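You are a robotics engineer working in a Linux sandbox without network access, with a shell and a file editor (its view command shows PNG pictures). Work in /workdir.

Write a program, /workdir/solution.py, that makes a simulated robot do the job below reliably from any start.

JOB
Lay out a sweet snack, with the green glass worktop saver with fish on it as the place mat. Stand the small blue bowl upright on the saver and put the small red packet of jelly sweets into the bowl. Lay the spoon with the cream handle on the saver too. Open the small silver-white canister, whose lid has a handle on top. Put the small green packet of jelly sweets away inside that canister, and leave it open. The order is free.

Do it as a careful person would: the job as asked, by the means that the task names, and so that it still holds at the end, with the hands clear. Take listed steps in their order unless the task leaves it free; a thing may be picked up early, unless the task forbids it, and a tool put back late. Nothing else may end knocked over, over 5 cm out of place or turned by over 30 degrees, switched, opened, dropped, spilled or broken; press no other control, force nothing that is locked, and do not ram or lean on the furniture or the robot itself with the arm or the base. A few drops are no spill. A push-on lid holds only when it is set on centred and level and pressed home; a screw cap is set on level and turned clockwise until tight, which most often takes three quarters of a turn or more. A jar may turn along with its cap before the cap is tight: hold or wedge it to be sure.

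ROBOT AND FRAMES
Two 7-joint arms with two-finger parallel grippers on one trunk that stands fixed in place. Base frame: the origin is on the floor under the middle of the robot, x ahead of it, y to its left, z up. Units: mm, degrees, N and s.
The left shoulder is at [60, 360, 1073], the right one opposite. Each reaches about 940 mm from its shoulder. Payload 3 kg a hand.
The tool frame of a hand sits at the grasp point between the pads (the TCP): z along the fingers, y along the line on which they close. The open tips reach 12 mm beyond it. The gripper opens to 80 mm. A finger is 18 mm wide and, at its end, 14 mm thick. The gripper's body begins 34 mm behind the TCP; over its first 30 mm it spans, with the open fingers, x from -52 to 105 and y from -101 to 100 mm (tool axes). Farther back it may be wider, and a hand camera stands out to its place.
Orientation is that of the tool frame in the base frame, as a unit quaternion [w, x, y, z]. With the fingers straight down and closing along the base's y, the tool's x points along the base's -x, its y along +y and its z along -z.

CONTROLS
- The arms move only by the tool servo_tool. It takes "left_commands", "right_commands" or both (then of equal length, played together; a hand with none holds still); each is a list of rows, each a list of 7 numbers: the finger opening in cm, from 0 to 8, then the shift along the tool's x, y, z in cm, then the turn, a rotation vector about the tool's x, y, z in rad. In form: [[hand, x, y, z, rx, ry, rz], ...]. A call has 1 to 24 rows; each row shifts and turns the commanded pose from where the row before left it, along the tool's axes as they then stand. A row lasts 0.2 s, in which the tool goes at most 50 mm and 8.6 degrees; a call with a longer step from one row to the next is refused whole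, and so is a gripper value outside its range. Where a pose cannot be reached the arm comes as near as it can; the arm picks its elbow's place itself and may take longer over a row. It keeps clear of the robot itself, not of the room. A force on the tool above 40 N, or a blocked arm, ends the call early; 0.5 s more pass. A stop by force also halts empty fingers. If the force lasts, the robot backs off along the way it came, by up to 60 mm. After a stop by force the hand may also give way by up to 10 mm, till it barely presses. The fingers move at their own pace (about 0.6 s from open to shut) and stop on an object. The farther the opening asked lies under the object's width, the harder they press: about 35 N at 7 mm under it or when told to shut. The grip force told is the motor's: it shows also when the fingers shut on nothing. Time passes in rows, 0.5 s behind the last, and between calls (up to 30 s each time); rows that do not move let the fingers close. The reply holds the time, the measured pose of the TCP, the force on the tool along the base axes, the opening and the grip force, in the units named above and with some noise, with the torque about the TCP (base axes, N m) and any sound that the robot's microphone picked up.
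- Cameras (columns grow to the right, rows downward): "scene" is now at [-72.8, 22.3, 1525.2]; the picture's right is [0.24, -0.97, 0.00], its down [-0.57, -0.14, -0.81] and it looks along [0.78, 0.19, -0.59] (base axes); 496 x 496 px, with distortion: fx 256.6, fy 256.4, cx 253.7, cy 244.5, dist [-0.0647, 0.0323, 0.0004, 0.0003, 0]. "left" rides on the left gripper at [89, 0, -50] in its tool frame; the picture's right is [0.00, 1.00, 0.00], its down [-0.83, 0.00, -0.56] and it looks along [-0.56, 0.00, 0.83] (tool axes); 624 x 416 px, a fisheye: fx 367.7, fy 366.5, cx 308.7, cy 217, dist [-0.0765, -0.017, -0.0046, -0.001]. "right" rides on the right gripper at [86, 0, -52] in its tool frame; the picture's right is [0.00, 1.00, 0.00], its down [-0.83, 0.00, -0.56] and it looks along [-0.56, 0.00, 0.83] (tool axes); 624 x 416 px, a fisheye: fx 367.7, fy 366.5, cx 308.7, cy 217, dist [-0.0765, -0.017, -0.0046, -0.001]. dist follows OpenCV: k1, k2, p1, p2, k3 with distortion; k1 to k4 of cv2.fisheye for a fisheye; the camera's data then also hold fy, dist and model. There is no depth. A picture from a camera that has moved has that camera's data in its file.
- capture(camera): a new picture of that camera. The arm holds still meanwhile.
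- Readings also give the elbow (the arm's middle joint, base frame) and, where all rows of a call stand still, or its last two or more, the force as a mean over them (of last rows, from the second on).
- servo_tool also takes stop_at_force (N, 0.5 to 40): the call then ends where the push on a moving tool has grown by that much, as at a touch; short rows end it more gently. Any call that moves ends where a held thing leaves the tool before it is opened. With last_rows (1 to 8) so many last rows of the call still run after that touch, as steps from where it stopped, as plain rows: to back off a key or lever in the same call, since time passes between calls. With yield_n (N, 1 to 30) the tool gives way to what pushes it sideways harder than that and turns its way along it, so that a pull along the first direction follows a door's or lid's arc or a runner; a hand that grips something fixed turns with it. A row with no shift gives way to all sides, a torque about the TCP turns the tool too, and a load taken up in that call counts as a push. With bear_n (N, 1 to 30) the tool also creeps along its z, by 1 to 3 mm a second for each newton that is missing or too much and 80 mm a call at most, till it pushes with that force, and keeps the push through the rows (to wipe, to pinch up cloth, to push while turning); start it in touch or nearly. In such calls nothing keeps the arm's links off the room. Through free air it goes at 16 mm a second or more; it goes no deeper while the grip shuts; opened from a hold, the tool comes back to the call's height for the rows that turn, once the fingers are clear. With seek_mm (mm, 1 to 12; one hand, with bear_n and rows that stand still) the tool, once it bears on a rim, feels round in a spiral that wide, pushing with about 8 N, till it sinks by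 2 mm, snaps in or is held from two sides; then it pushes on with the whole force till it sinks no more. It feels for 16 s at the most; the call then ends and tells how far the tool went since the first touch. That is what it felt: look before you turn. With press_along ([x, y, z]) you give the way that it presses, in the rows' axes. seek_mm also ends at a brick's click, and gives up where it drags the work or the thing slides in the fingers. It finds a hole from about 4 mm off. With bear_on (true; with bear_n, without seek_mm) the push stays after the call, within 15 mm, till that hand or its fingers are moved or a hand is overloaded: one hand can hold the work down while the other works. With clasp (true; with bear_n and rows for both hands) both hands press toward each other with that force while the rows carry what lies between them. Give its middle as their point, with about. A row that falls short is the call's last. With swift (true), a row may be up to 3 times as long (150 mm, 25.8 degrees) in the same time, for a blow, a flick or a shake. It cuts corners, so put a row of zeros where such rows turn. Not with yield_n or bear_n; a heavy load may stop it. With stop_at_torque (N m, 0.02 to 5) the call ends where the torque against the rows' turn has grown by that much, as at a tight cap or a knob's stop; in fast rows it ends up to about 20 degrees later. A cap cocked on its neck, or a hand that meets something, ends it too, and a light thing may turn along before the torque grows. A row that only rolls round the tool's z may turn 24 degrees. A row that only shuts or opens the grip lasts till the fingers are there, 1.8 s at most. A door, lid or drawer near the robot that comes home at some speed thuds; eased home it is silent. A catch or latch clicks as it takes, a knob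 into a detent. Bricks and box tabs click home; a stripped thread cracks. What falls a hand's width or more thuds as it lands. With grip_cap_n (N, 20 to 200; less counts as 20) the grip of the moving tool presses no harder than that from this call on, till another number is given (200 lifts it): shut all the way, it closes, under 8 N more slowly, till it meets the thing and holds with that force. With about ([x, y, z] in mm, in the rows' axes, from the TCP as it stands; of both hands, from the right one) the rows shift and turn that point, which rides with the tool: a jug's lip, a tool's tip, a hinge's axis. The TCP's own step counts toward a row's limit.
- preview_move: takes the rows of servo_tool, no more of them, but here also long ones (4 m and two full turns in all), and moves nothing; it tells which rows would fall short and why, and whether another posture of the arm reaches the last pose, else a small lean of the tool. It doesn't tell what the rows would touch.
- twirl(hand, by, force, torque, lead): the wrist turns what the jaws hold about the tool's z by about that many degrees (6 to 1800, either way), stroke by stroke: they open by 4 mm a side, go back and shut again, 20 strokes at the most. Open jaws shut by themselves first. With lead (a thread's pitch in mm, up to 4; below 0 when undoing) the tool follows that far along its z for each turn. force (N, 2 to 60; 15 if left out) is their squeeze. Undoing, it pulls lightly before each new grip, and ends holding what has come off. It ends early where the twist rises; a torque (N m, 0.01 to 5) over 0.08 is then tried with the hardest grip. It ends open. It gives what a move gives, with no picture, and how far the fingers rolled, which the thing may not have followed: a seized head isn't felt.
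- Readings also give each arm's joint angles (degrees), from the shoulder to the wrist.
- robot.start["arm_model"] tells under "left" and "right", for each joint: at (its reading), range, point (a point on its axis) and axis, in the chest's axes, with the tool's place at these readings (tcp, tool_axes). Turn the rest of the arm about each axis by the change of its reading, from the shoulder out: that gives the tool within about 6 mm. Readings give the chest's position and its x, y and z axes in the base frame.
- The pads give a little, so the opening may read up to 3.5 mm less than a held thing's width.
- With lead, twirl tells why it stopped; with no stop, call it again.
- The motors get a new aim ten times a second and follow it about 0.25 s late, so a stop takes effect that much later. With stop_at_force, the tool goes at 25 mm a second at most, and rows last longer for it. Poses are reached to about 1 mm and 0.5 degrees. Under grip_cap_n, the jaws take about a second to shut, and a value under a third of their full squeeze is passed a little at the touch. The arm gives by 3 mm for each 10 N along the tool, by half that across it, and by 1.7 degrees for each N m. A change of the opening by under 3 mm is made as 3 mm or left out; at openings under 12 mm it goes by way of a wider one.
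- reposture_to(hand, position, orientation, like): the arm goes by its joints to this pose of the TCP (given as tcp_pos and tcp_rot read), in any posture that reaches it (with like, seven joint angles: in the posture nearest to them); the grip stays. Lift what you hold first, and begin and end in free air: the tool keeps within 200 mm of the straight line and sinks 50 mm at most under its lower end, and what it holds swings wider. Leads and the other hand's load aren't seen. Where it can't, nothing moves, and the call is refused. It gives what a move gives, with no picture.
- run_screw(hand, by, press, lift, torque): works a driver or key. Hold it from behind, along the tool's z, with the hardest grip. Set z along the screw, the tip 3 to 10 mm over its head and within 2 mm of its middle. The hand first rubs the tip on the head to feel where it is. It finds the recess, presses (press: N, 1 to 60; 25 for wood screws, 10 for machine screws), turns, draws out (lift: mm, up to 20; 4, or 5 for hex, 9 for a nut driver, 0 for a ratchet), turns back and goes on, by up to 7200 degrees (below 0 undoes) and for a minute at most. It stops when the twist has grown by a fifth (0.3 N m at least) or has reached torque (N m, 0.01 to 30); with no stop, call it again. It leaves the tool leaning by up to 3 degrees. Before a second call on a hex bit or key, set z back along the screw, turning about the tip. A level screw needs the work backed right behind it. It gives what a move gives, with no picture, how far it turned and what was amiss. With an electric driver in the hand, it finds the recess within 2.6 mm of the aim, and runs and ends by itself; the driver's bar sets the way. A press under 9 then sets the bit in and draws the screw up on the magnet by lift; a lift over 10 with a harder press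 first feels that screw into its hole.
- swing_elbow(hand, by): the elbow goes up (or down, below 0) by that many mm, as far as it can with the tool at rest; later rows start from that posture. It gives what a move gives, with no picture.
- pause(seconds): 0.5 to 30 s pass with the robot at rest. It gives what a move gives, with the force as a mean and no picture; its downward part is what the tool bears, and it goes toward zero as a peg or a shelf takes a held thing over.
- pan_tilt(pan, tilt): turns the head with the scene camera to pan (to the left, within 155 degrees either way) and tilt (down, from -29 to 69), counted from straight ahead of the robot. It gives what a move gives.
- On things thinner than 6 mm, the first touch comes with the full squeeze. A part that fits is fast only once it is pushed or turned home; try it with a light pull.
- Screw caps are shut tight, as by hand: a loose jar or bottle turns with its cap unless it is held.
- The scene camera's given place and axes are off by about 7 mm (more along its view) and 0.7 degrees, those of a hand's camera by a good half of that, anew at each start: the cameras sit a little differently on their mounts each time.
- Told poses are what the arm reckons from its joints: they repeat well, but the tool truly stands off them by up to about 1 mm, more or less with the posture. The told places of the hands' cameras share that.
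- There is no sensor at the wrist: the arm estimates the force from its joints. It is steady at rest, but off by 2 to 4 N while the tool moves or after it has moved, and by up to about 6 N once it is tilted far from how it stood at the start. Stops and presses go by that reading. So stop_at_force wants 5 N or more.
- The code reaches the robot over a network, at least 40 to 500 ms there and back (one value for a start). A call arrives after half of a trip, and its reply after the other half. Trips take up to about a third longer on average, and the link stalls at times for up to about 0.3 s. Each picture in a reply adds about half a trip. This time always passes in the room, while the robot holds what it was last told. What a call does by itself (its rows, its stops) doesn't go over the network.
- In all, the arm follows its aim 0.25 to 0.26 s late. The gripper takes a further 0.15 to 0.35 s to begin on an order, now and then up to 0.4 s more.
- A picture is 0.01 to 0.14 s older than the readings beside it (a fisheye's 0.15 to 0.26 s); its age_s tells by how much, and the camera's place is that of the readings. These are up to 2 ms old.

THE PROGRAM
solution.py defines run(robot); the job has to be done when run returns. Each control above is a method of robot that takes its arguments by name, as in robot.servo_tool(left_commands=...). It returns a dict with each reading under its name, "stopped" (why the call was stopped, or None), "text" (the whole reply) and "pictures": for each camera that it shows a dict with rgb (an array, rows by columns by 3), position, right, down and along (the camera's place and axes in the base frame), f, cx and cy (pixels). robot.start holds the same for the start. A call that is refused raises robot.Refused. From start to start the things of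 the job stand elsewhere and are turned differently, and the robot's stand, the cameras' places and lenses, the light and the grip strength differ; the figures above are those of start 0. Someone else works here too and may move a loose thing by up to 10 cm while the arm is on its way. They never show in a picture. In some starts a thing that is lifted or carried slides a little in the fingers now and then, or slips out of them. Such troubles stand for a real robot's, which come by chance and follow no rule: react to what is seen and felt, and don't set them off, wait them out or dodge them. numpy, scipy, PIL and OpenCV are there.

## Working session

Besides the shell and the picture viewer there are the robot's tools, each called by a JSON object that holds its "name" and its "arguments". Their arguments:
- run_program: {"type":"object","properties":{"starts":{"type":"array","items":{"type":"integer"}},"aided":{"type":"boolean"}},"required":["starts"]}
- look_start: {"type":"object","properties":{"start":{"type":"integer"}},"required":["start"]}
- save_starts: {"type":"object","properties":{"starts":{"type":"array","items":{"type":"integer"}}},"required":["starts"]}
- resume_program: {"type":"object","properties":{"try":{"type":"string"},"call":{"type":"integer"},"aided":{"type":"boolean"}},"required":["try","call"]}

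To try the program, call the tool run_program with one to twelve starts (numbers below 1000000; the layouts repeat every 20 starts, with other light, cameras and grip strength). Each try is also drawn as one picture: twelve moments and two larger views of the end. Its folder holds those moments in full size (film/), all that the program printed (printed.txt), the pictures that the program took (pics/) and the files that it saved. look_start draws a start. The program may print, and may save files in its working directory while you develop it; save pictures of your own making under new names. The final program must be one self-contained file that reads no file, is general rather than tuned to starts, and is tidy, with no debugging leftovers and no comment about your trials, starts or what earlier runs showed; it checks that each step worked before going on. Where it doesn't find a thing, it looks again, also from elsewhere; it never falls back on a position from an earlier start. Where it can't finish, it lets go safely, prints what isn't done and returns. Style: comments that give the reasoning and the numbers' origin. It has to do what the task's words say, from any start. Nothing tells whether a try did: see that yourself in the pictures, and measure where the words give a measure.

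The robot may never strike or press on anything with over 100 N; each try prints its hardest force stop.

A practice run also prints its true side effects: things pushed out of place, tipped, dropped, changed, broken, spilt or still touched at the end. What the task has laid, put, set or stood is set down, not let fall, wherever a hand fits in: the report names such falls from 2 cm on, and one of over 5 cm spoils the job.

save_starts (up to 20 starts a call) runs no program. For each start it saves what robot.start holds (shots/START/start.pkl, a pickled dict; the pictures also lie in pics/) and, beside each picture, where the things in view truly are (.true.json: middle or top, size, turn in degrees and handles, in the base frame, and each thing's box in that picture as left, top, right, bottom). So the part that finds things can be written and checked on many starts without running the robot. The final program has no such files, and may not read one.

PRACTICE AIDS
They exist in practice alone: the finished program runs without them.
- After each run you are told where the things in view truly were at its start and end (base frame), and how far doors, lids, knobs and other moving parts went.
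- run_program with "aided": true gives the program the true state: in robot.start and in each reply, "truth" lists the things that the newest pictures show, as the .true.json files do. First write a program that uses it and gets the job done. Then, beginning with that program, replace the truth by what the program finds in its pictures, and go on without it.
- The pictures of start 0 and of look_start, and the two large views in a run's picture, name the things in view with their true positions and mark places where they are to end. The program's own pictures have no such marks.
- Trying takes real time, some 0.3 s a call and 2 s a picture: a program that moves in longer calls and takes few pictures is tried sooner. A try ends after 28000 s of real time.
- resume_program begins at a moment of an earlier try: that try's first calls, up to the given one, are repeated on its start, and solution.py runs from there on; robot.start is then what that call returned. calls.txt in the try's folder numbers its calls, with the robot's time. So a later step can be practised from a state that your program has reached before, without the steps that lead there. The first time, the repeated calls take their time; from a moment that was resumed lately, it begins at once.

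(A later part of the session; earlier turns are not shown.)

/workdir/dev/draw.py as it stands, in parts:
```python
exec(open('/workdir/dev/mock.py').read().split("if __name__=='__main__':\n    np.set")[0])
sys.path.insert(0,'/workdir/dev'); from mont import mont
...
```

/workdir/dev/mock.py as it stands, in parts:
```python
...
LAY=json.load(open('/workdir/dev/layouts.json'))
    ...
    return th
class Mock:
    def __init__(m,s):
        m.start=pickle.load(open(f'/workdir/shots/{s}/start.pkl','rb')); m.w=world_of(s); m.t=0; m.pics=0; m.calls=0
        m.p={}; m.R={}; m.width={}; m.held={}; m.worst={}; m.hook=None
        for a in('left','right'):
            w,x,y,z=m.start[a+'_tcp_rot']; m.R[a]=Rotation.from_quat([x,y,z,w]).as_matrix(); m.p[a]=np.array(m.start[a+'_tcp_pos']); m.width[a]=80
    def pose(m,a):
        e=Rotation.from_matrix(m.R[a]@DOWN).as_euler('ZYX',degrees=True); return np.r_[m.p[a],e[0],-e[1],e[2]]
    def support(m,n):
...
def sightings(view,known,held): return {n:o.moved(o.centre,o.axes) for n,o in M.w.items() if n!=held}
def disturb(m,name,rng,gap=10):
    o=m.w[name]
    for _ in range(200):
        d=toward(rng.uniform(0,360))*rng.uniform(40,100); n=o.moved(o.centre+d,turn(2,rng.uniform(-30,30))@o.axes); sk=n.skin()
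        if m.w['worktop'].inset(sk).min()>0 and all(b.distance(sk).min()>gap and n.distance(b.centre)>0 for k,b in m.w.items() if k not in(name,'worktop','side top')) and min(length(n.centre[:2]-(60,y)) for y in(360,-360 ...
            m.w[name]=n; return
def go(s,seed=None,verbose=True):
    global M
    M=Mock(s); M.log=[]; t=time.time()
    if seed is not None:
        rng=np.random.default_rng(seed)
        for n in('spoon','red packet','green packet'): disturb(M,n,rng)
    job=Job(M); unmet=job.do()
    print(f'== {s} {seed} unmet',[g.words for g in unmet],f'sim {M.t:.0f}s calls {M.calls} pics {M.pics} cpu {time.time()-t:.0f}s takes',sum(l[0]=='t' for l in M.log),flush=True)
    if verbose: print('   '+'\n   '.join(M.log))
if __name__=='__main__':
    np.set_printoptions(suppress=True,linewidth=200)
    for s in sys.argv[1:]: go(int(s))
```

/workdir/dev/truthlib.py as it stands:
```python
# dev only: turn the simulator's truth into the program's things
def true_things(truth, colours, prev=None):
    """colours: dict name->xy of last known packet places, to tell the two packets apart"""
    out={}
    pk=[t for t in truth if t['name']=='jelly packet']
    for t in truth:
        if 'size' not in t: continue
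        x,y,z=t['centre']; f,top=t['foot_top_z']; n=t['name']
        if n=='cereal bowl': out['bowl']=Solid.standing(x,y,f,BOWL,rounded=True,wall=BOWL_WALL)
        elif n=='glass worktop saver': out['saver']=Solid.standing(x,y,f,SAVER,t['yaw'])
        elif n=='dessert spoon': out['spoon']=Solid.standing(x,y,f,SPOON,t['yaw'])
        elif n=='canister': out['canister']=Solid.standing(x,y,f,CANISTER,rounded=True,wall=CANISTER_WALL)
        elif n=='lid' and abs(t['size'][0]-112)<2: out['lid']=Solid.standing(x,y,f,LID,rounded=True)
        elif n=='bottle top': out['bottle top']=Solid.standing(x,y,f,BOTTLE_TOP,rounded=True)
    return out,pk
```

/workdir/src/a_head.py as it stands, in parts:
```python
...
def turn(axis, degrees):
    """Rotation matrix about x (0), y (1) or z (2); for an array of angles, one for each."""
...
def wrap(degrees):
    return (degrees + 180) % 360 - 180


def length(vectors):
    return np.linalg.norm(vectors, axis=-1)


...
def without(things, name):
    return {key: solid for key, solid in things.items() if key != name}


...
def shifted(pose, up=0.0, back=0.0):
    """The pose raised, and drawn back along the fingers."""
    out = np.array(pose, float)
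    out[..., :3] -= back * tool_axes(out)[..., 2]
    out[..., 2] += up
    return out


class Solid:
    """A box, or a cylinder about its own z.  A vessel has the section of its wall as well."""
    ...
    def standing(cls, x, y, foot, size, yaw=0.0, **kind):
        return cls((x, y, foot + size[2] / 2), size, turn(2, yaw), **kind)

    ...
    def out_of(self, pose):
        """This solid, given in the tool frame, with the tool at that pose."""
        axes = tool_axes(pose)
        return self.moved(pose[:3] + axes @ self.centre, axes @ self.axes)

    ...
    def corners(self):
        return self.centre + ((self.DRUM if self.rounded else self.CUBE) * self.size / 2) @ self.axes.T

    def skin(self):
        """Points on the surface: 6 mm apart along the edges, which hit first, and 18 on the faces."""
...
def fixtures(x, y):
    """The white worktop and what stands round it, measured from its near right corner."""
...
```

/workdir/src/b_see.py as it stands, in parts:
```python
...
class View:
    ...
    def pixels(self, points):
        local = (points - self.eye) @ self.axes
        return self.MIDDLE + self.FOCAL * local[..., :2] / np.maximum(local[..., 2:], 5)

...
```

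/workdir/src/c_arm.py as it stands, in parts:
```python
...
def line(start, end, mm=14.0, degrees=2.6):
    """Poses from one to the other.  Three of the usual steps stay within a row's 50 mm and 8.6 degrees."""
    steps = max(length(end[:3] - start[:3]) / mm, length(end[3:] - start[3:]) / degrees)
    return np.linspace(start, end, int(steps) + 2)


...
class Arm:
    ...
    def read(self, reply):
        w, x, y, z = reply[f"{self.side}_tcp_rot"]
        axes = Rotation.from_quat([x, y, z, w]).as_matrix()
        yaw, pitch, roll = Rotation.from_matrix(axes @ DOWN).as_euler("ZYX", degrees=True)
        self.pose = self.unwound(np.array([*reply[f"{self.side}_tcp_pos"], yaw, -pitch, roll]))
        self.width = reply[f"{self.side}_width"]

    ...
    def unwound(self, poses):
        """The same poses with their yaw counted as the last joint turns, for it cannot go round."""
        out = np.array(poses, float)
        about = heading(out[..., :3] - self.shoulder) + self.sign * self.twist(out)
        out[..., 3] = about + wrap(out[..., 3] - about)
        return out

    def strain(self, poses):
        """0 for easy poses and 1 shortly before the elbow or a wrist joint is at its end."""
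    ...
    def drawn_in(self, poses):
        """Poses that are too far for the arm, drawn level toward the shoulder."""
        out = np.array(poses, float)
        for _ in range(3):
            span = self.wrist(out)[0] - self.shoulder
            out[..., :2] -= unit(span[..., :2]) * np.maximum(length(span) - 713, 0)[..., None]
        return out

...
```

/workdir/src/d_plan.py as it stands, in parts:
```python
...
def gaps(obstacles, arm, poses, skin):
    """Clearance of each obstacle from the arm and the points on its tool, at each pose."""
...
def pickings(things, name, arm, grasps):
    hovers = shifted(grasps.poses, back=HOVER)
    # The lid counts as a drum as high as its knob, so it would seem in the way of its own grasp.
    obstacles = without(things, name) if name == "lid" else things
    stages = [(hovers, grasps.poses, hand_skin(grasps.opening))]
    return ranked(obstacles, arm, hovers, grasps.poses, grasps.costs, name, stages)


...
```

```bash
cd /workdir && pkill -f mock.py; python3 - <<'E'
p='src/d_plan.py'; s=open(p).read()
s=s.replace('''    # The lid counts as a drum as high as its knob, so it would seem in the way of its own grasp.
    obstacles = without(things, name) if name == "lid" else things
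''','''    # The outlines of lid and spoon are wider than knob and handle, and would seem in their own way.
    obstacles = without(things, name) if name in ("lid", "spoon") else things
''')
open(p,'w').write(s)
p='dev/mock.py'; s=open(p).read()
s=s.replace('''def disturb(''','''_route=route
def route(things,arm,goal):
    try: return _route(things,arm,goal)
    except Setback:
        goal=arm.unwound(goal); print('ROUTE',arm.side,arm.pose.round(),goal.round(),arm.holding)
        ob=without(things,arm.holding)
        for h in(1100,1200,1300):
            ends=[shifted(e,up=max(h-e[2],0)) for e in(arm.pose,goal)]
            for nm,a,b in zip(('rise','cross','sink'),[arm.pose,*ends],[*ends,goal]):
                leg=arm.drawn_in(line(a,b)); g=gaps(ob,arm,leg,arm.skin())
                print('  ',h,nm,'strain',arm.strain(leg).max().round(2),{n:(g[0,i].round(),g[:,i].min().round(),g[-1,i].round()) for i,n in enumerate(ob) if g[:,i].min()<18})
        raise SystemExit
def disturb(''')
s=s.replace("        raise SystemExit\n","        raise Abort\n").replace("class Mock:","class Abort(Exception): pass\nclass Mock:")
s=s.replace("    job=Job(M); unmet=job.do()\n","""    job=Job(M); fh=job.free_hands; cnt=[0]
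    def free():
        cnt[0]+=1
        if cnt[0]>2: raise Abort
        fh()
    job.free_hands=free
    try: unmet=job.do()
    except Abort: unmet=[Goal('ABORT',0,0,0)]
""").replace("np.set_printoptions(suppress=True,linewidth=200)","np.set_printoptions(suppress=True,linewidth=200,legacy='1.25')")
open(p,'w').write(s)
E
(timeout 570 python3 dev/mock.py 4 6 7 8 9 > v/m0.txt 2>&1 &) ; timeout 560 python3 dev/mock.py 11 12 14 15 1 > v/m1.txt 2>&1; sleep 20; cat v/m0.txt v/m1.txt | grep -v -E "bowl l" | cut -c1-170
```

```text
== 4 None unmet [] sim 209s calls 84 pics 21 cpu 23s takes 6
== 11 None unmet [] sim 235s calls 97 pics 24 cpu 37s takes 7
   take spoon l [599. -11. 924.  90.   0.   0.]
   put spoon l [669. 395. 928.  15.   0.   0.] fall -2
   take red packet l [717. -13. 931. 124.  -0.   0.]
   put red packet l [670. 241. 956. 120.  -0.   0.] fall -1
   take green packet r [ 774. -190.  931.   -1.   12.    0.]
   put green packet r [679. -18. 929.  -0.  12.   0.] fall -2
   take green packet l [639. -18. 928.  -0.  45.   0.]
   put green packet l [660. -15. 971.  60. -45.   0.] fall -2
   take lid l [ 902.   42. 1074.  -20.   42.    0.]
   put lid l [ 613. -129.  951.   20.   42.    0.] fall -2
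   take green packet l [659. -18. 992. -30.  40.  -0.]
   put green packet l [ 904.   41. 1035.  -10.   40.   -0.] fall 43
== 12 None unmet [] sim 267s calls 104 pics 24 cpu 29s takes 7
   take spoon l [640. -56. 926. -27.  12.  -0.]
   put spoon l [668. 387. 930. 180.  12.   0.] fall -2
   take red packet r [ 637. -194.  931. -131.   24.    0.]
   put red packet r [662. 221. 956.  40.  24.   0.] fall -1
   take green packet r [ 818. -193.  931.  131.    0.    0.]
   put green packet r [644. -46. 929. 140.  -0.   0.] fall -2
   take green packet r [622. -27. 928. -40.  45.  -0.]
   put green packet r [ 636.  -21.  971. -100.  -45.    0.] fall -2
   take lid r [ 813.  -60. 1074.   10.   28.   -0.]
   put lid r [ 614. -128.  951.   20.   28.   -0.] fall -2
   take green packet r [637. -18. 992. -10.  22.   0.]
   put green packet r [ 819.  -59. 1024.   10.   22.   -0.] fall 32
== 14 None unmet [] sim 260s calls 106 pics 26 cpu 33s takes 7
   take spoon l [584. -69. 924.  95.  -0.   0.]
   put spoon l [669. 398. 928.  15.  -0.   0.] fall -2
   press red packet r [ 845. -111.  955.  -90.   -0.   18.]
   take red packet r [ 838. -145.  931. -144.  -12.    0.]
   put red packet r [ 594.  -36.  929. -140.  -12.   -0.] fall -2
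   take red packet l [615. -18. 931.  40.   0.  -0.]
   put red packet l [670. 244. 956.  40.  -0.  -0.] fall -1
   take green packet l [ 704. -135.  928.   36.   45.   -0.]
   put green packet l [616. -15. 971.  80. -45.  -0.] fall -2
   take lid l [ 802.    6. 1074.  -10.   35.    0.]
   put lid l [ 701. -127.  951.  -20.   35.   -0.] fall -2
   take green packet l [615. -18. 992. -10.  22.  -0.]
   put green packet l [ 804.    6. 1024.  -20.   22.   -0.] fall 32
== 15 None unmet [] sim 271s calls 109 pics 27 cpu 36s takes 8
   take spoon l [599.  80. 924.  90.  -0.   0.]
   put spoon l [619. 517. 928.  17.  -0.   0.] fall -2
   take red packet r [ 780.  -88.  931. -102.   -0.    0.]
   put red packet r [ 657.   -6.  929. -100.   -0.    0.] fall -2
   take red packet l [659.   4. 931.  80.  -0.   0.]
   put red packet l [626. 362. 956.  80.  -0.   0.] fall -1
   take green packet r [ 807. -174.  931. -143.   -0.    0.]
   put green packet r [ 682.   23.  929. -140.   -0.    0.] fall -2
   take green packet l [644.  -9. 928.  40.  45.   0.]
   put green packet l [660.   7. 971.  80. -45.   0.] fall -2
   take lid l [ 869.   71. 1074.  -10.   42.   -0.]
   put lid l [ 613. -128.  951.   -0.   42.   -0.] fall -2
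   take green packet l [659.   4. 992. -10.  34.  -0.]
   put green packet l [ 871.   71. 1032.  -20.   34.   -0.] fall 40
== 1 None unmet [] sim 227s calls 93 pics 24 cpu 31s takes 7
   take spoon l [599. -40. 924.  90.  -0.   0.]
   put spoon l [668. 372. 928.   0.  -0.  -0.] fall -2
   take red packet l [ 639. -165.  931.  -16.   12.   -0.]
   put red packet l [670. 212. 956.  -0.  12.  -0.] fall -1
   take green packet r [ 786. -244.  931.  -88.   -0.    0.]
   put green packet r [654. -66. 929. -80.  -0.   0.] fall -2
   take green packet r [656. -76. 928. -80.  45.   0.]
   put green packet r [660. -99. 971. -80. -45.   0.] fall -2
   take lid r [ 889.  -90. 1074.   10.   42.   -0.]
   put lid r [ 767. -227.  951.  -20.   42.   -0.] fall -2
   take green packet r [659. -96. 992.  10.  40.   0.]
   put green packet r [ 891.  -90. 1035.   10.   40.    0.] fall 43
```

```bash
cd /workdir && cat v/m0.txt | grep -v "bowl l" | cut -c1-200 | sed -n 12,60p; pkill -f mock.py; cat > dev/wrap.py <<'E'


# ======== development wrapper ========
import pickle, time
np.set_printoptions(suppress=True,linewidth=200,legacy='1.25')
class Spy:
    def __init__(s,r): s.r=r; s.start=r.start; s.Refused=r.Refused; s.n=0; s.truth=None; s.last=r.start
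    def capture(s,camera):
        rep=s.r.capture(camera=camera); s.n+=1; s.truth=rep.get('truth'); s.pic=rep['pictures'][camera]; s.cam=camera; return rep
    def servo_tool(s,**k):
        rep=s.r.servo_tool(**k); s.n+=1; s.last=rep; a='left' if 'left_commands' in k else 'right'
        if rep['stopped'] or VERBOSE:
            print(f"   #{s.n} t{rep['time']:.0f} {a[0]} rows {len(k[a+'_commands'])} {'g' if 'stop_at_force' in k else ''} p {np.round(rep[a+'_tcp_pos'],1)} q {np.round(rep[a+'_joint angles']).astype(int)} w {rep[a+'_width']} F {rep[a+'_ft_force']} {(rep['stopped'] or '')[:110]}")
        return rep
_sight=sightings; _run=run; _look=Job.look; _take=Job.take; _let=Job.let_go; _inhand=in_hand
PK={}
def tthings():
    if not SPY.truth: return {},[]
    th,pk=true_things(SPY.truth,None)
    if 'corner' not in PK:
        for lay in LAY.values():
            if any(list(t['centre'][:2])==lay['red'] for t in SPY.start['truth'] if t['name']=='jelly packet'):
                PK['corner']=lay['corner']; PK['red packet']=np.array([*lay['red'],925.])
                PK['green packet']=[np.array(t['centre']) for t in SPY.start['truth'] if t['name']=='jelly packet' and list(t['centre'][:2])!=lay['red']][0]
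    for a in JOB.arms:
        if a.holding in PACKETS: PK[a.holding]=a.load.out_of(a.pose).centre
    from itertools import permutations
    best=min(permutations(PACKETS,len(pk)),key=lambda ns:sum(length(PK[n]-t['centre']) for n,t in zip(ns,pk)))
    for n,t in zip(best,pk):
        PK[n]=np.array(t['centre']); h=t['foot_top_z'][1]-t['foot_top_z'][0]
        th[n]=Solid(t['centre'],LIES[0 if h<55 else 1 if h<75 else 2],turn(2,t['yaw']+(90 if h>=75 else 0))); th[n].tilt=t['tilt']
    if 'canister' in th and 'lid' not in th and not PK.get('off'):
        th['lid']=Solid.standing(*th['canister'].centre[:2],1031,LID,rounded=True)
    return th,pk
def sightings(view,known,held):
    t0=time.process_time(); th,_=tthings(); arm=[a for a in JOB.arms if a.side==SPY.cam][0]
    if held=='lid': PK['off']=True
    dump=lambda d:{n:(o.centre,o.size,o.axes,o.rounded,o.wall) for n,o in d.items()}
    rec=dict(pic=SPY.pic,pose=arm.pose,width=arm.width,shift=arm.camera_shift,held=held,known=dump(known),load=dump({'l':arm.load}) if held else None,truth=dump(th),raw=SPY.truth,corner=PK.get('corner'))
    found=_sight(view,known,held); rec['found']=dump(found); pickle.dump(rec,open(f'view{SPY.n:03d}.pkl','wb'))
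    msg=[]
    if 'worktop' in found: msg.append(f"corner {found['worktop'].corners().min(0)[:2]} vs {PK.get('corner')}")
    if HELP and 'worktop' not in known and th: found.update(fixtures(*PK['corner']))
    for n in ('saver','bowl','spoon','red packet','green packet','lid','canister','bottle top','jar'):
        f,t=found.get(n),th.get(n)
        if n==held:
            if t is not None: msg.append(f"HELD {n} {(arm.load.out_of(arm.pose).centre-t.centre).round()} tilt {[r['tilt'] for r in SPY.truth if r['centre']==t.centre.round().tolist()]}")
            continue
        bad=f is None
        if f is not None and t is not None:
            e=f.centre-t.centre; ey=0 if f.rounded else wrap(f.yaw-t.yaw) if n=='spoon' else wrap(2*(f.yaw-t.yaw))/2
            bad=length(e)>14 or (abs(ey)>12 and f.size[2]<80) or (f.size!=t.size).any()
            msg.append(f"{n[:5]}{'!!' if bad else ''} {e[0]:.0f},{e[1]:.0f}"+(f",z{e[2]:.0f}" if abs(e[2])>2 else '')+('' if f.rounded else f" {ey:.0f}d"))
        elif f is not None: msg.append(f"{n[:5]} at {f.centre.round().astype(int)}"+('' if f.rounded else f' {f.yaw:.0f}d'))
        if HELP and bad and t is not None and (f is not None or n not in JOB.fresh or (held and n in('bowl','canister'))):
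            uv=view.pixels(t.centre)
            if f is not None or (abs(uv-view.MIDDLE)<(330,200)).all(): found[n]=t; msg.append(f'[{n[:5]} given]')
    print(f" LOOK #{SPY.n} {arm.side[0]} {arm.pose.round().astype(int)} cpu {time.process_time()-t0:.1f}: "+' | '.join(msg))
    return found
def take(self,name,*a):
    arm=_take(self,name,*a); print('TAKE',name,arm and (arm.side,arm.pose.round(1),arm.width),'t',SPY.last['time']); return arm
def let_go(self,arm,opening):
    print('PUT',arm.holding,arm.side,arm.pose.round(1),'foot',round(arm.load.out_of(arm.pose).foot,1),'F',SPY.last[arm.side+'_ft_force'])
    if arm.holding in PACKETS: PK[arm.holding]=arm.load.out_of(arm.pose).centre
    _let(self,arm,opening)
Job.take=take; Job.let_go=let_go; _init=Job.__init__
def init(self,robot):
    global JOB; JOB=self; _init(self,robot)
Job.__init__=init
def run(robot):
    global SPY; SPY=Spy(robot); _run(SPY); print('END t',SPY.last['time'],'cpu',time.process_time())
E
cat > dev/build.sh <<'E'
#!/bin/bash
# build.sh final | dev HELP VERBOSE
cd /workdir
cat src/*.py > solution.py
if [ "$1" = dev ]; then
  { echo; echo "HELP=$2; VERBOSE=$3; LAY=$(cat dev/layouts.json)"; cat dev/truthlib.py dev/wrap.py; } >> solution.py
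fi
python3 -m py_compile solution.py && rm -rf __pycache__
E
chmod +x dev/build.sh; dev/build.sh dev 1 1
```

```text
(no output)
```

{"name": "run_program", "arguments": {"starts": [0], "aided": true}}

```text
start 0: the program ran to its end; ended at 252 s after 115 calls; force stops 0; side effects: none; picture: runs/008_start0/film.png
truly, at the start (base frame, mm): cereal bowl middle [870.0, 340.0, 938.0], turned 0.0 degrees; glass worktop saver middle [655.0, 335.0, 913.0], turned 0.0 degrees; jelly packet middle [652.0, 70.0, 925.0], turned 29.0 degrees; dessert spoon middle [609.0, -31.0, 914.0], turned -168.0 degrees; canister middle [810.0, -55.0, 977.0], turned -107.0 degrees; jelly packet middle [577.0, -129.0, 925.0], turned -134.0 degrees; bottle top middle [765.0, 165.0, 931.0], turned 0.0 degrees
truly, at the end (base frame, mm): cereal bowl middle [678.0, 403.0, 944.0], turned -9.0 degrees; glass worktop saver middle [655.0, 335.0, 913.0], turned 0.0 degrees; jelly packet middle [681.0, 406.0, 951.0], turned 30.0 degrees; dessert spoon middle [655.0, 241.0, 920.0], turned 180.0 degrees; canister middle [810.0, -54.0, 977.0], turned -107.0 degrees; jelly packet middle [809.0, -62.0, 956.0], turned -88.0 degrees; kitchen scale tare button middle [582.0, -402.0, 938.0], slid to -0.0 (shut 0.0, open 3.0); wipes pack middle [725.0, -355.0, 994.0]; kettle lid middle [650.0, 792.0, 1135.0], turned to -0.0 degrees (shut 0.0, open 82.0); wipes pack middle [700.0, -350.0, 964.0]; kitchen scale middle [670.0, -357.0, 929.0], turned 0.0 degrees; medicine bottle cap middle [833.0, -316.0, 1068.0], turned -50.0 degrees; electric kettle middle [645.0, 768.0, 1028.0], turned -100.0 degrees; kettle switch middle [541.0, 755.0, 948.0], turned to 0.0 degrees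 (shut 0.0, open 14.0)
truly, parts that move: kettle lid turns from 0 (shut) to 82 (open) degrees: -0 at the start, -0 to -0 on the way, -0 at the end; kettle switch turns from 0 (shut) to 14 (open) degrees: 0 at the start, 0 to 0 on the way, 0 at the end; kitchen scale tare button slides from 0 (shut) to 3 (open) mm: -0 at the start, -0 to -0 on the way, -0 at the end; end cupboard top drawer slides from 0 (shut) to 380 (open) mm: 0 at the start, 0 to 0 on the way, 0 at the end; dishwasher program dial turns from 0 (shut) to 240 (open) degrees: 0 at the start, 0 to 0 on the way, 0 at the end
5 F [2.9, 1.9, -1.9] 
 LOOK #98 r [ 627   -4 1075   10   22    0] cpu 0.3: green 0,1 79d
   #99 t219 r rows 3  p [ 643.     1.2 1033.8] q [  23   17   11  108  -20   37 -143] w 60.5 F [1.8, 0.1, -1.6] 
   #100 t222 r rows 10 g p [661.1   4.7 992. ] q [  23   23   10  105  -22   33 -142] w 60.5 F [3.4, 0.7, 1.2] 
   #101 t224 r rows 1  p [660.6   4.2 992. ] q [  23   23   10  105  -22   33 -142] w 29.5 F [2.5, 1.0, -1.2] 
TAKE green packet ('right', array([660.6,   4.2, 992. ,  10. ,  21.7,  -0.2]), 29.5) t 223.9
   #102 t228 r rows 16  p [ 811.8  -55.2 1150.4] q [  15   34   11   69  -16   50 -159] w 29.5 F [0.8, -0.5, -2.0] 
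 LOOK #103 r [ 812  -55 1150   10   29    0] cpu 0.1: HELD green packet [-1.  0. -5.] tilt [90] | [canis given] | bottl 4,-1
   #104 t230 r rows 2  p [ 806.8  -54.7 1154.8] q [  16   34   11   68  -16   52 -160] w 29.5 F [1.4, 0.1, -3.2] 
   #105 t235 r rows 24 g p [ 813.   -54.4 1038.4] q [  15   41   12   71  -16   48 -159] w 29.5 F [3.5, 0.7, -0.1] 
   #106 t237 r rows 3 g p [ 812.9  -53.3 1025. ] q [  17   42    9   70  -14   49 -160] w 29.5 F [0.9, 2.5, -2.0] 
PUT green packet right [ 812.9  -53.3 1025.    10.2   20.9   -0.5] foot 938.1 F [0.9, 2.5, -2.0]
   #107 t238 r rows 1  p [ 813.1  -53.3 1024.8] q [  17   42    9   70  -14   49 -160] w 37.8 F [1.0, 2.0, -1.5] 
   #108 t240 r rows 6 g p [ 804.2  -54.4 1048.5] q [  16   39   10   72  -14   50 -160] w 37.8 F [1.0, 1.7, -0.9] 
   #109 t241 r rows 3  p [ 788.6  -58.  1089.9] q [  16   34   10   74  -14   53 -160] w 37.8 F [-0.2, 1.9, -1.5] 
   #110 t244 r rows 7  p [ 700.2  -53.5 1279.7] q [  21    8    8   93  -28   45 -138] w 37.8 F [1.9, 2.4, -2.4] 
 LOOK #111 r [ 700  -54 1280    1   42    0] cpu 0.4: saver 3,6 -1d | bowl 5,-2 | green!! 14,3,z-4 9d | [green given] | lid!! 413,478,z121 | [lid given] | canis!! 216,404 | [canis given] | bottl 3,1 | jar at [957 224 985]
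   #112 t248 r rows 13  p [ 517.5 -469.  1282.1] q [   8  -39  -16  138  -27   40 -156] w 37.8 F [3.0, 2.8, -2.2] 
   #113 t250 l rows 6  p [ 605.4  340.1 1279.4] q [ -91   58  127  121  -79   76 -122] w 79.9 F [0.1, -1.8, -0.2] 
 LOOK #114 l [ 605  340 1279   11   42    0] cpu 0.3: saver 1,6 0d | bowl 0,5 | spoon 0,5 -1d | [red p given] | [green given] | [canis given] | bottl 2,6 | jar at [950 222 985]
   #115 t252 l rows 6  p [ 520.1  470.8 1279.5] q [-110   73  136  133  -78   82 -127] w 79.9 F [-1.4, -0.9, -0.7] 
The snack is laid out and the green packet is in the open canister.
END t 252.3 cpu 27.54420478
```

```bash
cd /workdir; sed -e 's/F \[[^]]*\]//' runs/008_start0/printed.txt | cut -c1-210 | head -130
```

```text
   #1 t6 l rows 24  p [ 520.7  470.  1280.1] q [  24  -42  -28  136  -40   45 -147] w 79.9  
   #2 t9 r rows 14  p [ 543.5 -127.  1314.3] q [ 22   7  13  73 -20 111 -61] w 79.9  
   #3 t13 r rows 14  p [ 629.6  -90.  1280. ] q [  20   -7    8  110  -27   41 -138] w 79.9  
 LOOK #4 r [ 630  -90 1280    1   42    0] cpu 0.5: corner [ 539. -219.] vs [533, -222] | saver 4,6 -1d | bowl 5,-2 | spoon!! 473,47 76d | [spoon given] | red p -1,6 -5d | green 2,3 -1d | lid!! 63,14,z-121 | [l
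   #5 t17 r rows 12  p [ 518.2 -469.2 1278.7] q [   9  -39  -17  138  -27   40 -155] w 79.9  
   #6 t19 l rows 8  p [ 660.4  280.5 1280.8] q [  36  -13  -25  116  -30   39 -144] w 79.9  
 LOOK #7 l [ 660  280 1281    9   42    0] cpu 0.2: saver -0,6 -0d | bowl 1,4 | lid!! 145,567 | [lid given] | canis!! 145,567 | [canis given] | bottl 2,5 | jar at [950 224 985]
   #8 t23 l rows 12  p [ 629.7  -26.8 1014.4] q [  44   28  -12   89    6   64 -138] w 79.9  
   #9 t25 l rows 1  p [ 629.8  -26.6 1014.1] q [  44   28  -12   89    6   64 -138] w 30.2  
 LOOK #10 l [ 630  -27 1014   12    0    0] cpu 0.7: spoon!! 91,20 179d | [spoon given] | red p -0,2 -1d | green -3,1 -0d
   #11 t28 l rows 3  p [630.6 -26.8 968.7] q [  43   31  -11   91    6   59 -137] w 30.2  
   #12 t31 l rows 9 g p [630.2 -26.3 923.8] q [  44   34  -12   93    8   54 -139] w 30.2  
   #13 t32 l rows 1  p [630.2 -26.3 923.9] q [  44   34  -12   93    8   54 -139] w 13.0  
TAKE spoon ('left', array([630.2, -26.3, 923.9,  11.7,   0.1,  -0. ]), 13.0) t 32.2
   #14 t37 l rows 21  p [676.2 240.5 954.6] q [  27   22  -18  108    8   52 -175] w 13.0  
 LOOK #15 l [676 240 955   0   0   0] cpu 0.2: HELD spoon [-1.  1. -0.] tilt [0]
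   #16 t39 l rows 2  p [676.3 240.3 955. ] q [  27   22  -18  108    8   52 -175] w 13.0  
   #17 t42 l rows 16 g p [676.7 241.1 929.6] q [  26   24  -17  109    9   48 -175] w 13.0  stopped in row 13 (left hand): the force on the tool changed by as much as was asked; the commanded pose now l
PUT spoon left [676.7 241.1 929.6  -0.2  -0.    0. ] foot 915.6 
   #18 t44 l rows 1  p [676.7 241.1 929.6] q [  26   24  -17  109    9   48 -175] w 39.2  
   #19 t46 l rows 6 g p [676.1 241.  955. ] q [  26   22  -17  108    8   51 -174] w 39.2  
   #20 t47 l rows 3  p [676.  240.8 999.7] q [  26   18  -17  106    6   57 -173] w 39.2  
   #21 t50 l rows 10  p [ 604.8  242.7 1279. ] q [  28  -21  -12  124  -29   39 -142] w 39.2  
 LOOK #22 l [ 605  243 1279    6   42   -1] cpu 0.5: saver 1,5 0d | bowl 1,4 | spoon -1,4 -0d | red p 0,5 -2d | bottl 1,4
   #23 t55 l rows 15  p [ 768.3  345.3 1041.7] q [ 16  21 -16 103   8  37 -93] w 39.2  
   #24 t56 l rows 1  p [ 768.2  345.1 1041.7] q [ 16  21 -16 103   8  37 -93] w 36.0  
 LOOK #25 l [ 768  345 1042   90    0  -21] cpu 0.1: bowl -3,3 | jar at [955 220 985]
   #26 t58 l rows 3  p [782.8 343.  998.9] q [ 15  26 -14 101  10  33 -94] w 36.0  
   #27 t61 l rows 9 g p [798.4 343.6 956.5] q [ 13  32 -12  98  11  30 -96] w 36.0  
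   #28 t62 l rows 1  p [798.2 343.3 957.9] q [ 13  32 -12  98  11  30 -96] w 6.1  
TAKE bowl ('left', array([798.2, 343.3, 957.9,  89.7,   0.1, -21.2]), 6.1) t 62.4
   #29 t66 l rows 13  p [609.6 416.5 987.2] q [   5    1  -11  138   20   23 -127] w 6.1  
 LOOK #30 l [610 416 987  75   0 -21] cpu 0.1: HELD bowl [ 1. -3.  1.] tilt []
   #31 t68 l rows 2  p [608.7 417.6 989.3] q [   5    0  -11  138   20   23 -128] w 6.1  
   #32 t71 l rows 16 g p [608.7 418.5 963.3] q [   5    4  -10  139   24   19 -132] w 6.1  stopped in row 13 (left hand): the force on the tool changed by as much as was asked; the commanded pose now l
PUT bowl left [608.7 418.5 963.3  75.1   0.3 -21.7] foot 915.3 
   #33 t72 l rows 1  p [608.8 418.5 963.3] q [   5    4  -10  138   24   20 -131] w 32.0  
   #34 t74 l rows 5 g p [600.  420.  986.3] q [   5   -1  -11  140   20   22 -128] w 32.0  
   #35 t75 l rows 3  p [ 584.3  425.5 1028.7] q [   3   -8  -11  141   14   28 -124] w 32.0  
   #36 t78 l rows 12  p [ 626.3  400.  1279.8] q [   6  -20   -8  124  -19   35 -157] w 32.0  
 LOOK #37 l [ 626  400 1280   14   42    0] cpu 0.4: saver -1,6 0d | bowl 2,5 | spoon -0,4 0d | red p 3,5 -7d | lid!! -245,564 | [lid given] | canis!! -245,564 | [canis given] | bottl 1,6 | jar at [952 224 985]
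   #38 t83 l rows 12  p [ 652.8   71.7 1021.4] q [  18   22    9   97   -4   62 -123] w 32.0  
   #39 t85 l rows 1  p [ 652.7   72.2 1021.3] q [  18   22   10   96   -4   62 -123] w 79.9  
 LOOK #40 l [ 653   72 1021   28    0    0] cpu 0.3: [red p given]
   #41 t87 l rows 3  p [652.5  70.4 976.3] q [  18   25    9   99   -5   56 -122] w 79.9  
   #42 t90 l rows 10 g p [652.   69.8 931.7] q [  18   28    9  101   -6   51 -122] w 79.9  
   #43 t92 l rows 1  p [652.   69.8 931.8] q [  18   28    9  101   -6   51 -121] w 0.0  
   #44 t93 l rows 1  p [652.   69.8 931.8] q [  18   28    9  101   -6   51 -121] w 79.9  
   #45 t95 l rows 5  p [ 650.7   69.8 1020.5] q [  17   22   10   97   -4   62 -122] w 79.9  
Setback: the left hand did not get hold of the red packet.
   #46 t98 l rows 10  p [ 603.3   69.2 1280.4] q [  20   -9   11  112  -26   42 -137] w 79.9  
 LOOK #47 l [ 603   69 1280   -2   42    0] cpu 0.3: saver 1,6 0d | bowl 2,4 | spoon 1,5 0d | red p 3,5 1d | green!! 7,14,z28 -1d | [green given] | bottl 2,4
   #48 t102 l rows 10  p [ 605.4   11.  1021.3] q [  20   20   15   99   -6   61 -114] w 79.9  
 LOOK #49 l [ 605   11 1021   30    0    0] cpu 0.5: [red p given]
   #50 t104 l rows 3  p [601.5   5.5 975.5] q [  20   23   15  102   -7   55 -114] w 79.9  
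   #51 t107 l rows 9 g p [602.3   4.  931.5] q [  22   27   12  103   -7   51 -113] w 79.9  
   #52 t109 l rows 1  p [602.3   4.  931.4] q [  22   27   12  104   -7   51 -113] w 59.8  
TAKE red packet ('left', array([602.3,   4. , 931.4,  29. ,  -0.1,   0.3]), 59.8) t 108.9
   #53 t114 l rows 22  p [ 677.3  408.7 1016.2] q [  -6   15    1  107   -1   58 -154] w 59.8  
 LOOK #54 l [ 677  409 1016   30    0    0] cpu 0.1: bowl 4,5 | spoon -2,1 1d | HELD red packet [-1. -0. -2.] tilt [0]
   #55 t116 l rows 2  p [ 680.3  407.6 1018.2] q [  -6   15    1  106   -1   58 -154] w 59.8  
   #56 t122 l rows 24 g p [681.1 407.8 962.5] q [  -6   19    2  110   -1   51 -154] w 59.8  stopped in row 24 (left hand): the force on the tool changed by as much as was asked; the commanded pose now l
PUT red packet left [681.1 407.8 962.5  30.1   0.6   0.1] foot 938.9 
   #57 t123 l rows 1  p [681.2 407.8 962.5] q [  -6   20    2  109   -1   52 -154] w 67.7  
   #58 t125 l rows 5 g p [681.1 407.8 987.5] q [  -6   18    2  108   -1   55 -154] w 67.7  
   #59 t126 l rows 3  p [ 681.   407.7 1032.7] q [  -6   15    2  105   -1   60 -154] w 67.7  
   #60 t129 l rows 9  p [ 629.   407.9 1279.4] q [  -4  -19    0  124  -12   34 -162] w 67.7  
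 LOOK #61 l [ 629  408 1279   14   42    0] cpu 0.4: saver 0,5 0d | bowl 0,5 | spoon -1,5 -1d | [red p given] | bottl 1,7 | jar at [952 224 985]
   #62 t136 l rows 18  p [ 520.7 -182.6  992.4] q [ 34  50  44  70 -71  98 -54] w 67.7  
   #63 t137 l rows 1  p [ 520.6 -182.5  992.2] q [ 34  50  44  70 -71  98 -54] w 79.6  
 LOOK #64 l [ 521 -182  992   45   45    0] cpu 0.3: green 1,3 1d
   #65 t140 l rows 3  p [ 543.2 -164.3  959.7] q [ 32  52  42  72 -71  95 -52] w 79.6  
   #66 t142 l rows 9 g p [ 563.6 -140.4  928.3] q [ 29  52  40  76 -72  91 -51] w 79.6  
   #67 t145 l rows 1  p [ 563.5 -140.6  928.5] q [ 29  52  40  76 -72  91 -51] w 59.8  
TAKE green packet ('left', array([ 563.5, -140.6,  928.5,   47.3,   45. ,   -0.2]), 59.8) t 144.7
   #68 t148 l rows 4  p [ 564.4 -140.9  964. ] q [ 28  50  43  75 -72  94 -53] w 59.8  
   #69 t153 l rows 23  p [657.3   7.4 998.4] q [-38  57  73 111 -31  25 -42] w 59.8  
 LOOK #70 l [657   7 998 100 -45   0] cpu 0.1: HELD green packet [ 0.  0. -3.] tilt [90] | [canis given]
   #71 t156 l rows 2  p [658.3   7.6 998.2] q [-39  57  73 111 -30  25 -43] w 59.8  
   #72 t159 l rows 16 g p [658.5   7.1 970.5] q [-37  59  71 111 -32  23 -44] w 59.8  stopped in row 13 (left hand): the force on the tool changed by as much as was asked; the commanded pose now l
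PUT green packet left [658.5   7.1 970.5  99.8 -45.2  -0.2] foot 907.8 
   #73 t160 l rows 1  p [658.5   7.1 970.4] q [-37  59  71 111 -32  23 -44] w 79.9  
   #74 t162 l rows 6 g p [654.7  24.3 988.6] q [-41  58  74 113 -31  24 -44] w 79.9  
   #75 t164 l rows 3  p [ 650.    56.3 1019.5] q [-48  56  79 116 -29  28 -46] w 79.9  
   #76 t168 l rows 20  p [ 609.2    3.  1279.8] q [ -46   31  102  100  -67   66 -116] w 79.9  
 LOOK #77 l [ 609    3 1280   -5   42    1] cpu 0.5: saver 1,7 -0d | bowl 1,3 | spoon 1,6 -0d | [green given] | lid!! 343,555,z-121 | [lid given] | bottl 3,5 | jar at [956 227 985]
   #78 t174 l rows 14  p [ 518.9  469.3 1278.5] q [-110   73  136  133  -78   82 -126] w 79.9  
   #79 t178 r rows 14  p [ 766.9  -54.6 1153.3] q [  26   25    0   80  -16   50 -147] w 79.9  
   #80 t179 r rows 1  p [ 766.5  -54.8 1152.9] q [  26   25    0   80  -16   50 -147] w 50.0  
 LOOK #81 r [ 766  -55 1153    0   28    0] cpu 0.4: green 3,6 81d | lid 1,0 | canis 1,0 | bottl 3,-2
   #82 t182 r rows 3  p [ 789.6  -55.4 1114.3] q [  24   31    0   78  -15   47 -147] w 50.0  
   #83 t185 r rows 10 g p [ 809.4  -54.2 1073. ] q [  24   36    0   75  -15   44 -148] w 50.0  
   #84 t187 r rows 1  p [ 809.1  -53.3 1073.3] q [  24   36    0   75  -16   44 -148] w 19.4  
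TAKE lid ('right', array([ 809.1,  -53.3, 1073.3,    0.5,   28.1,   -0.3]), 19.4) t 186.6
   #85 t192 r rows 21  p [ 613.2 -127.5  977.4] q [  22    8    0  131  -35   18 -127] w 19.4  
 LOOK #86 r [ 613 -128  977    0   28    0] cpu 0.2: green!! -4,33,z-27 -8d | [green given] | HELD lid [ 1.  0. -1.] tilt [0]
   #87 t194 r rows 2  p [ 613.1 -127.6  977.8] q [  22    8   -1  131  -36   17 -126] w 19.4  
   #88 t197 r rows 16 g p [ 612.9 -127.2  952.1] q [  23   11   -2  131  -41   14 -121] w 19.4  stopped in row 13 (right hand): the force on the tool changed by as much as was asked; the commanded pose now 
PUT lid right [ 612.9 -127.2  952.1    0.    28.2   -0.1] foot 909.6 
   #89 t198 r rows 1  p [ 612.9 -127.2  952.1] q [  23   11   -2  131  -41   14 -121] w 45.4  
   #90 t200 r rows 5 g p [ 600.6 -127.8  973.7] q [  22    7   -1  133  -38   16 -124] w 45.4  
   #91 t202 r rows 3  p [ 579.7 -127.5 1013.5] q [  23    0    1  136  -32   21 -128] w 45.4  
   #92 t204 r rows 10  p [ 700.7  -53.8 1280.4] q [  24    8    4   92  -27   45 -139] w 45.4  
 LOOK #93 r [ 701  -54 1280    1   42    0] cpu 0.6: saver 3,6 -1d | green 4,1 74d | lid!! 413,477,z121 | [lid given] | canis!! 216,403 | [canis given] | bottl 3,2 | jar at [956 223 985]
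   #94 t210 r rows 12  p [ 647.8   34.  1075.4] q [ 38  35   3  68 -23  85 -67] w 45.4  
   #95 t211 r rows 1  p [ 647.9   33.9 1075.4] q [ 38  35   3  68 -23  85 -67] w 60.5  
 LOOK #96 r [ 648   34 1075  -69   22    0] cpu 0.2: green -0,-1 79d | bottl 1,1
   #97 t216 r rows 13  p [ 626.7   -3.8 1074.8] q [  20   12   15  109  -18   40 -145] w 60.5  
 LOOK #98 r [ 627   -4 1075   10   22    0] cpu 0.3: green 0,1 79d
   #99 t219 r rows 3  p [ 643.     1.2 1033.8] q [  23   17   11  108  -20   37 -143] w 60.5  
   #100 t222 r rows 10 g p [661.1   4.7 992. ] q [  23   23   10  105  -22   33 -142] w 60.5  
   #101 t224 r rows 1  p [660.6   4.2 992. ] q [  23   23   10  105  -22   33 -142] w 29.5  
TAKE green packet ('right', array([660.6,   4.2, 992. ,  10. ,  21.7,  -0.2]), 29.5) t 223.9
   #102 t228 r rows 16  p [ 811.8  -55.2 1150.4] q [  15   34   11   69  -16   50 -159] w 29.5  
 LOOK #103 r [ 812  -55 1150   10   29    0] cpu 0.1: HELD green packet [-1.  0. -5.] tilt [90] | [canis given] | bottl 4,-1
   #104 t230 r rows 2  p [ 806.8  -54.7 1154.8] q [  16   34   11   68  -16   52 -160] w 29.5  
   #105 t235 r rows 24 g p [ 813.   -54.4 1038.4] q [  15   41   12   71  -16   48 -159] w 29.5  
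   #106 t237 r rows 3 g p [ 812.9  -53.3 1025. ] q [  17   42    9   70  -14   49 -160] w 29.5  
PUT green packet right [ 812.9  -53.3 1025.    10.2   20.9   -0.5] foot 938.1 
   #107 t238 r rows 1  p [ 813.1  -53.3 1024.8] q [  17   42    9   70  -14   49 -160] w 37.8  
   #108 t240 r rows 6 g p [ 804.2  -54.4 1048.5] q [  16   39   10   72  -14   50 -160] w 37.8  
   #109 t241 r rows 3  p [ 788.6  -58.  1089.9] q [  16   34   10   74  -14   53 -160] w 37.8  
   #110 t244 r rows 7  p [ 700.2  -53.5 1279.7] q [  21    8    8   93  -28   45 -138] w 37.8  
 LOOK #111 r [ 700  -54 1280    1   42    0] cpu 0.4: saver 3,6 -1d | bowl 5,-2 | green!! 14,3,z-4 9d | [green given] | lid!! 413,478,z121 | [lid given] | canis!! 216,404 | [canis given] | bottl 3,1 | jar at [9
   #112 t248 r rows 13  p [ 517.5 -469.  1282.1] q [   8  -39  -16  138  -27   40 -156] w 37.8  
   #113 t250 l rows 6  p [ 605.4  340.1 1279.4] q [ -91   58  127  121  -79   76 -122] w 79.9  
 LOOK #114 l [ 605  340 1279   11   42    0] cpu 0.3: saver 1,6 0d | bowl 0,5 | spoon 0,5 -1d | [red p given] | [green given] | [canis given] | bottl 2,6 | jar at [950 222 985]
   #115 t252 l rows 6  p [ 520.1  470.8 1279.5] q [-110   73  136  133  -78   82 -127] w 79.9  
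The snack is laid out and the green packet is in the open canister.
END t 252.3 cpu 27.54420478
```

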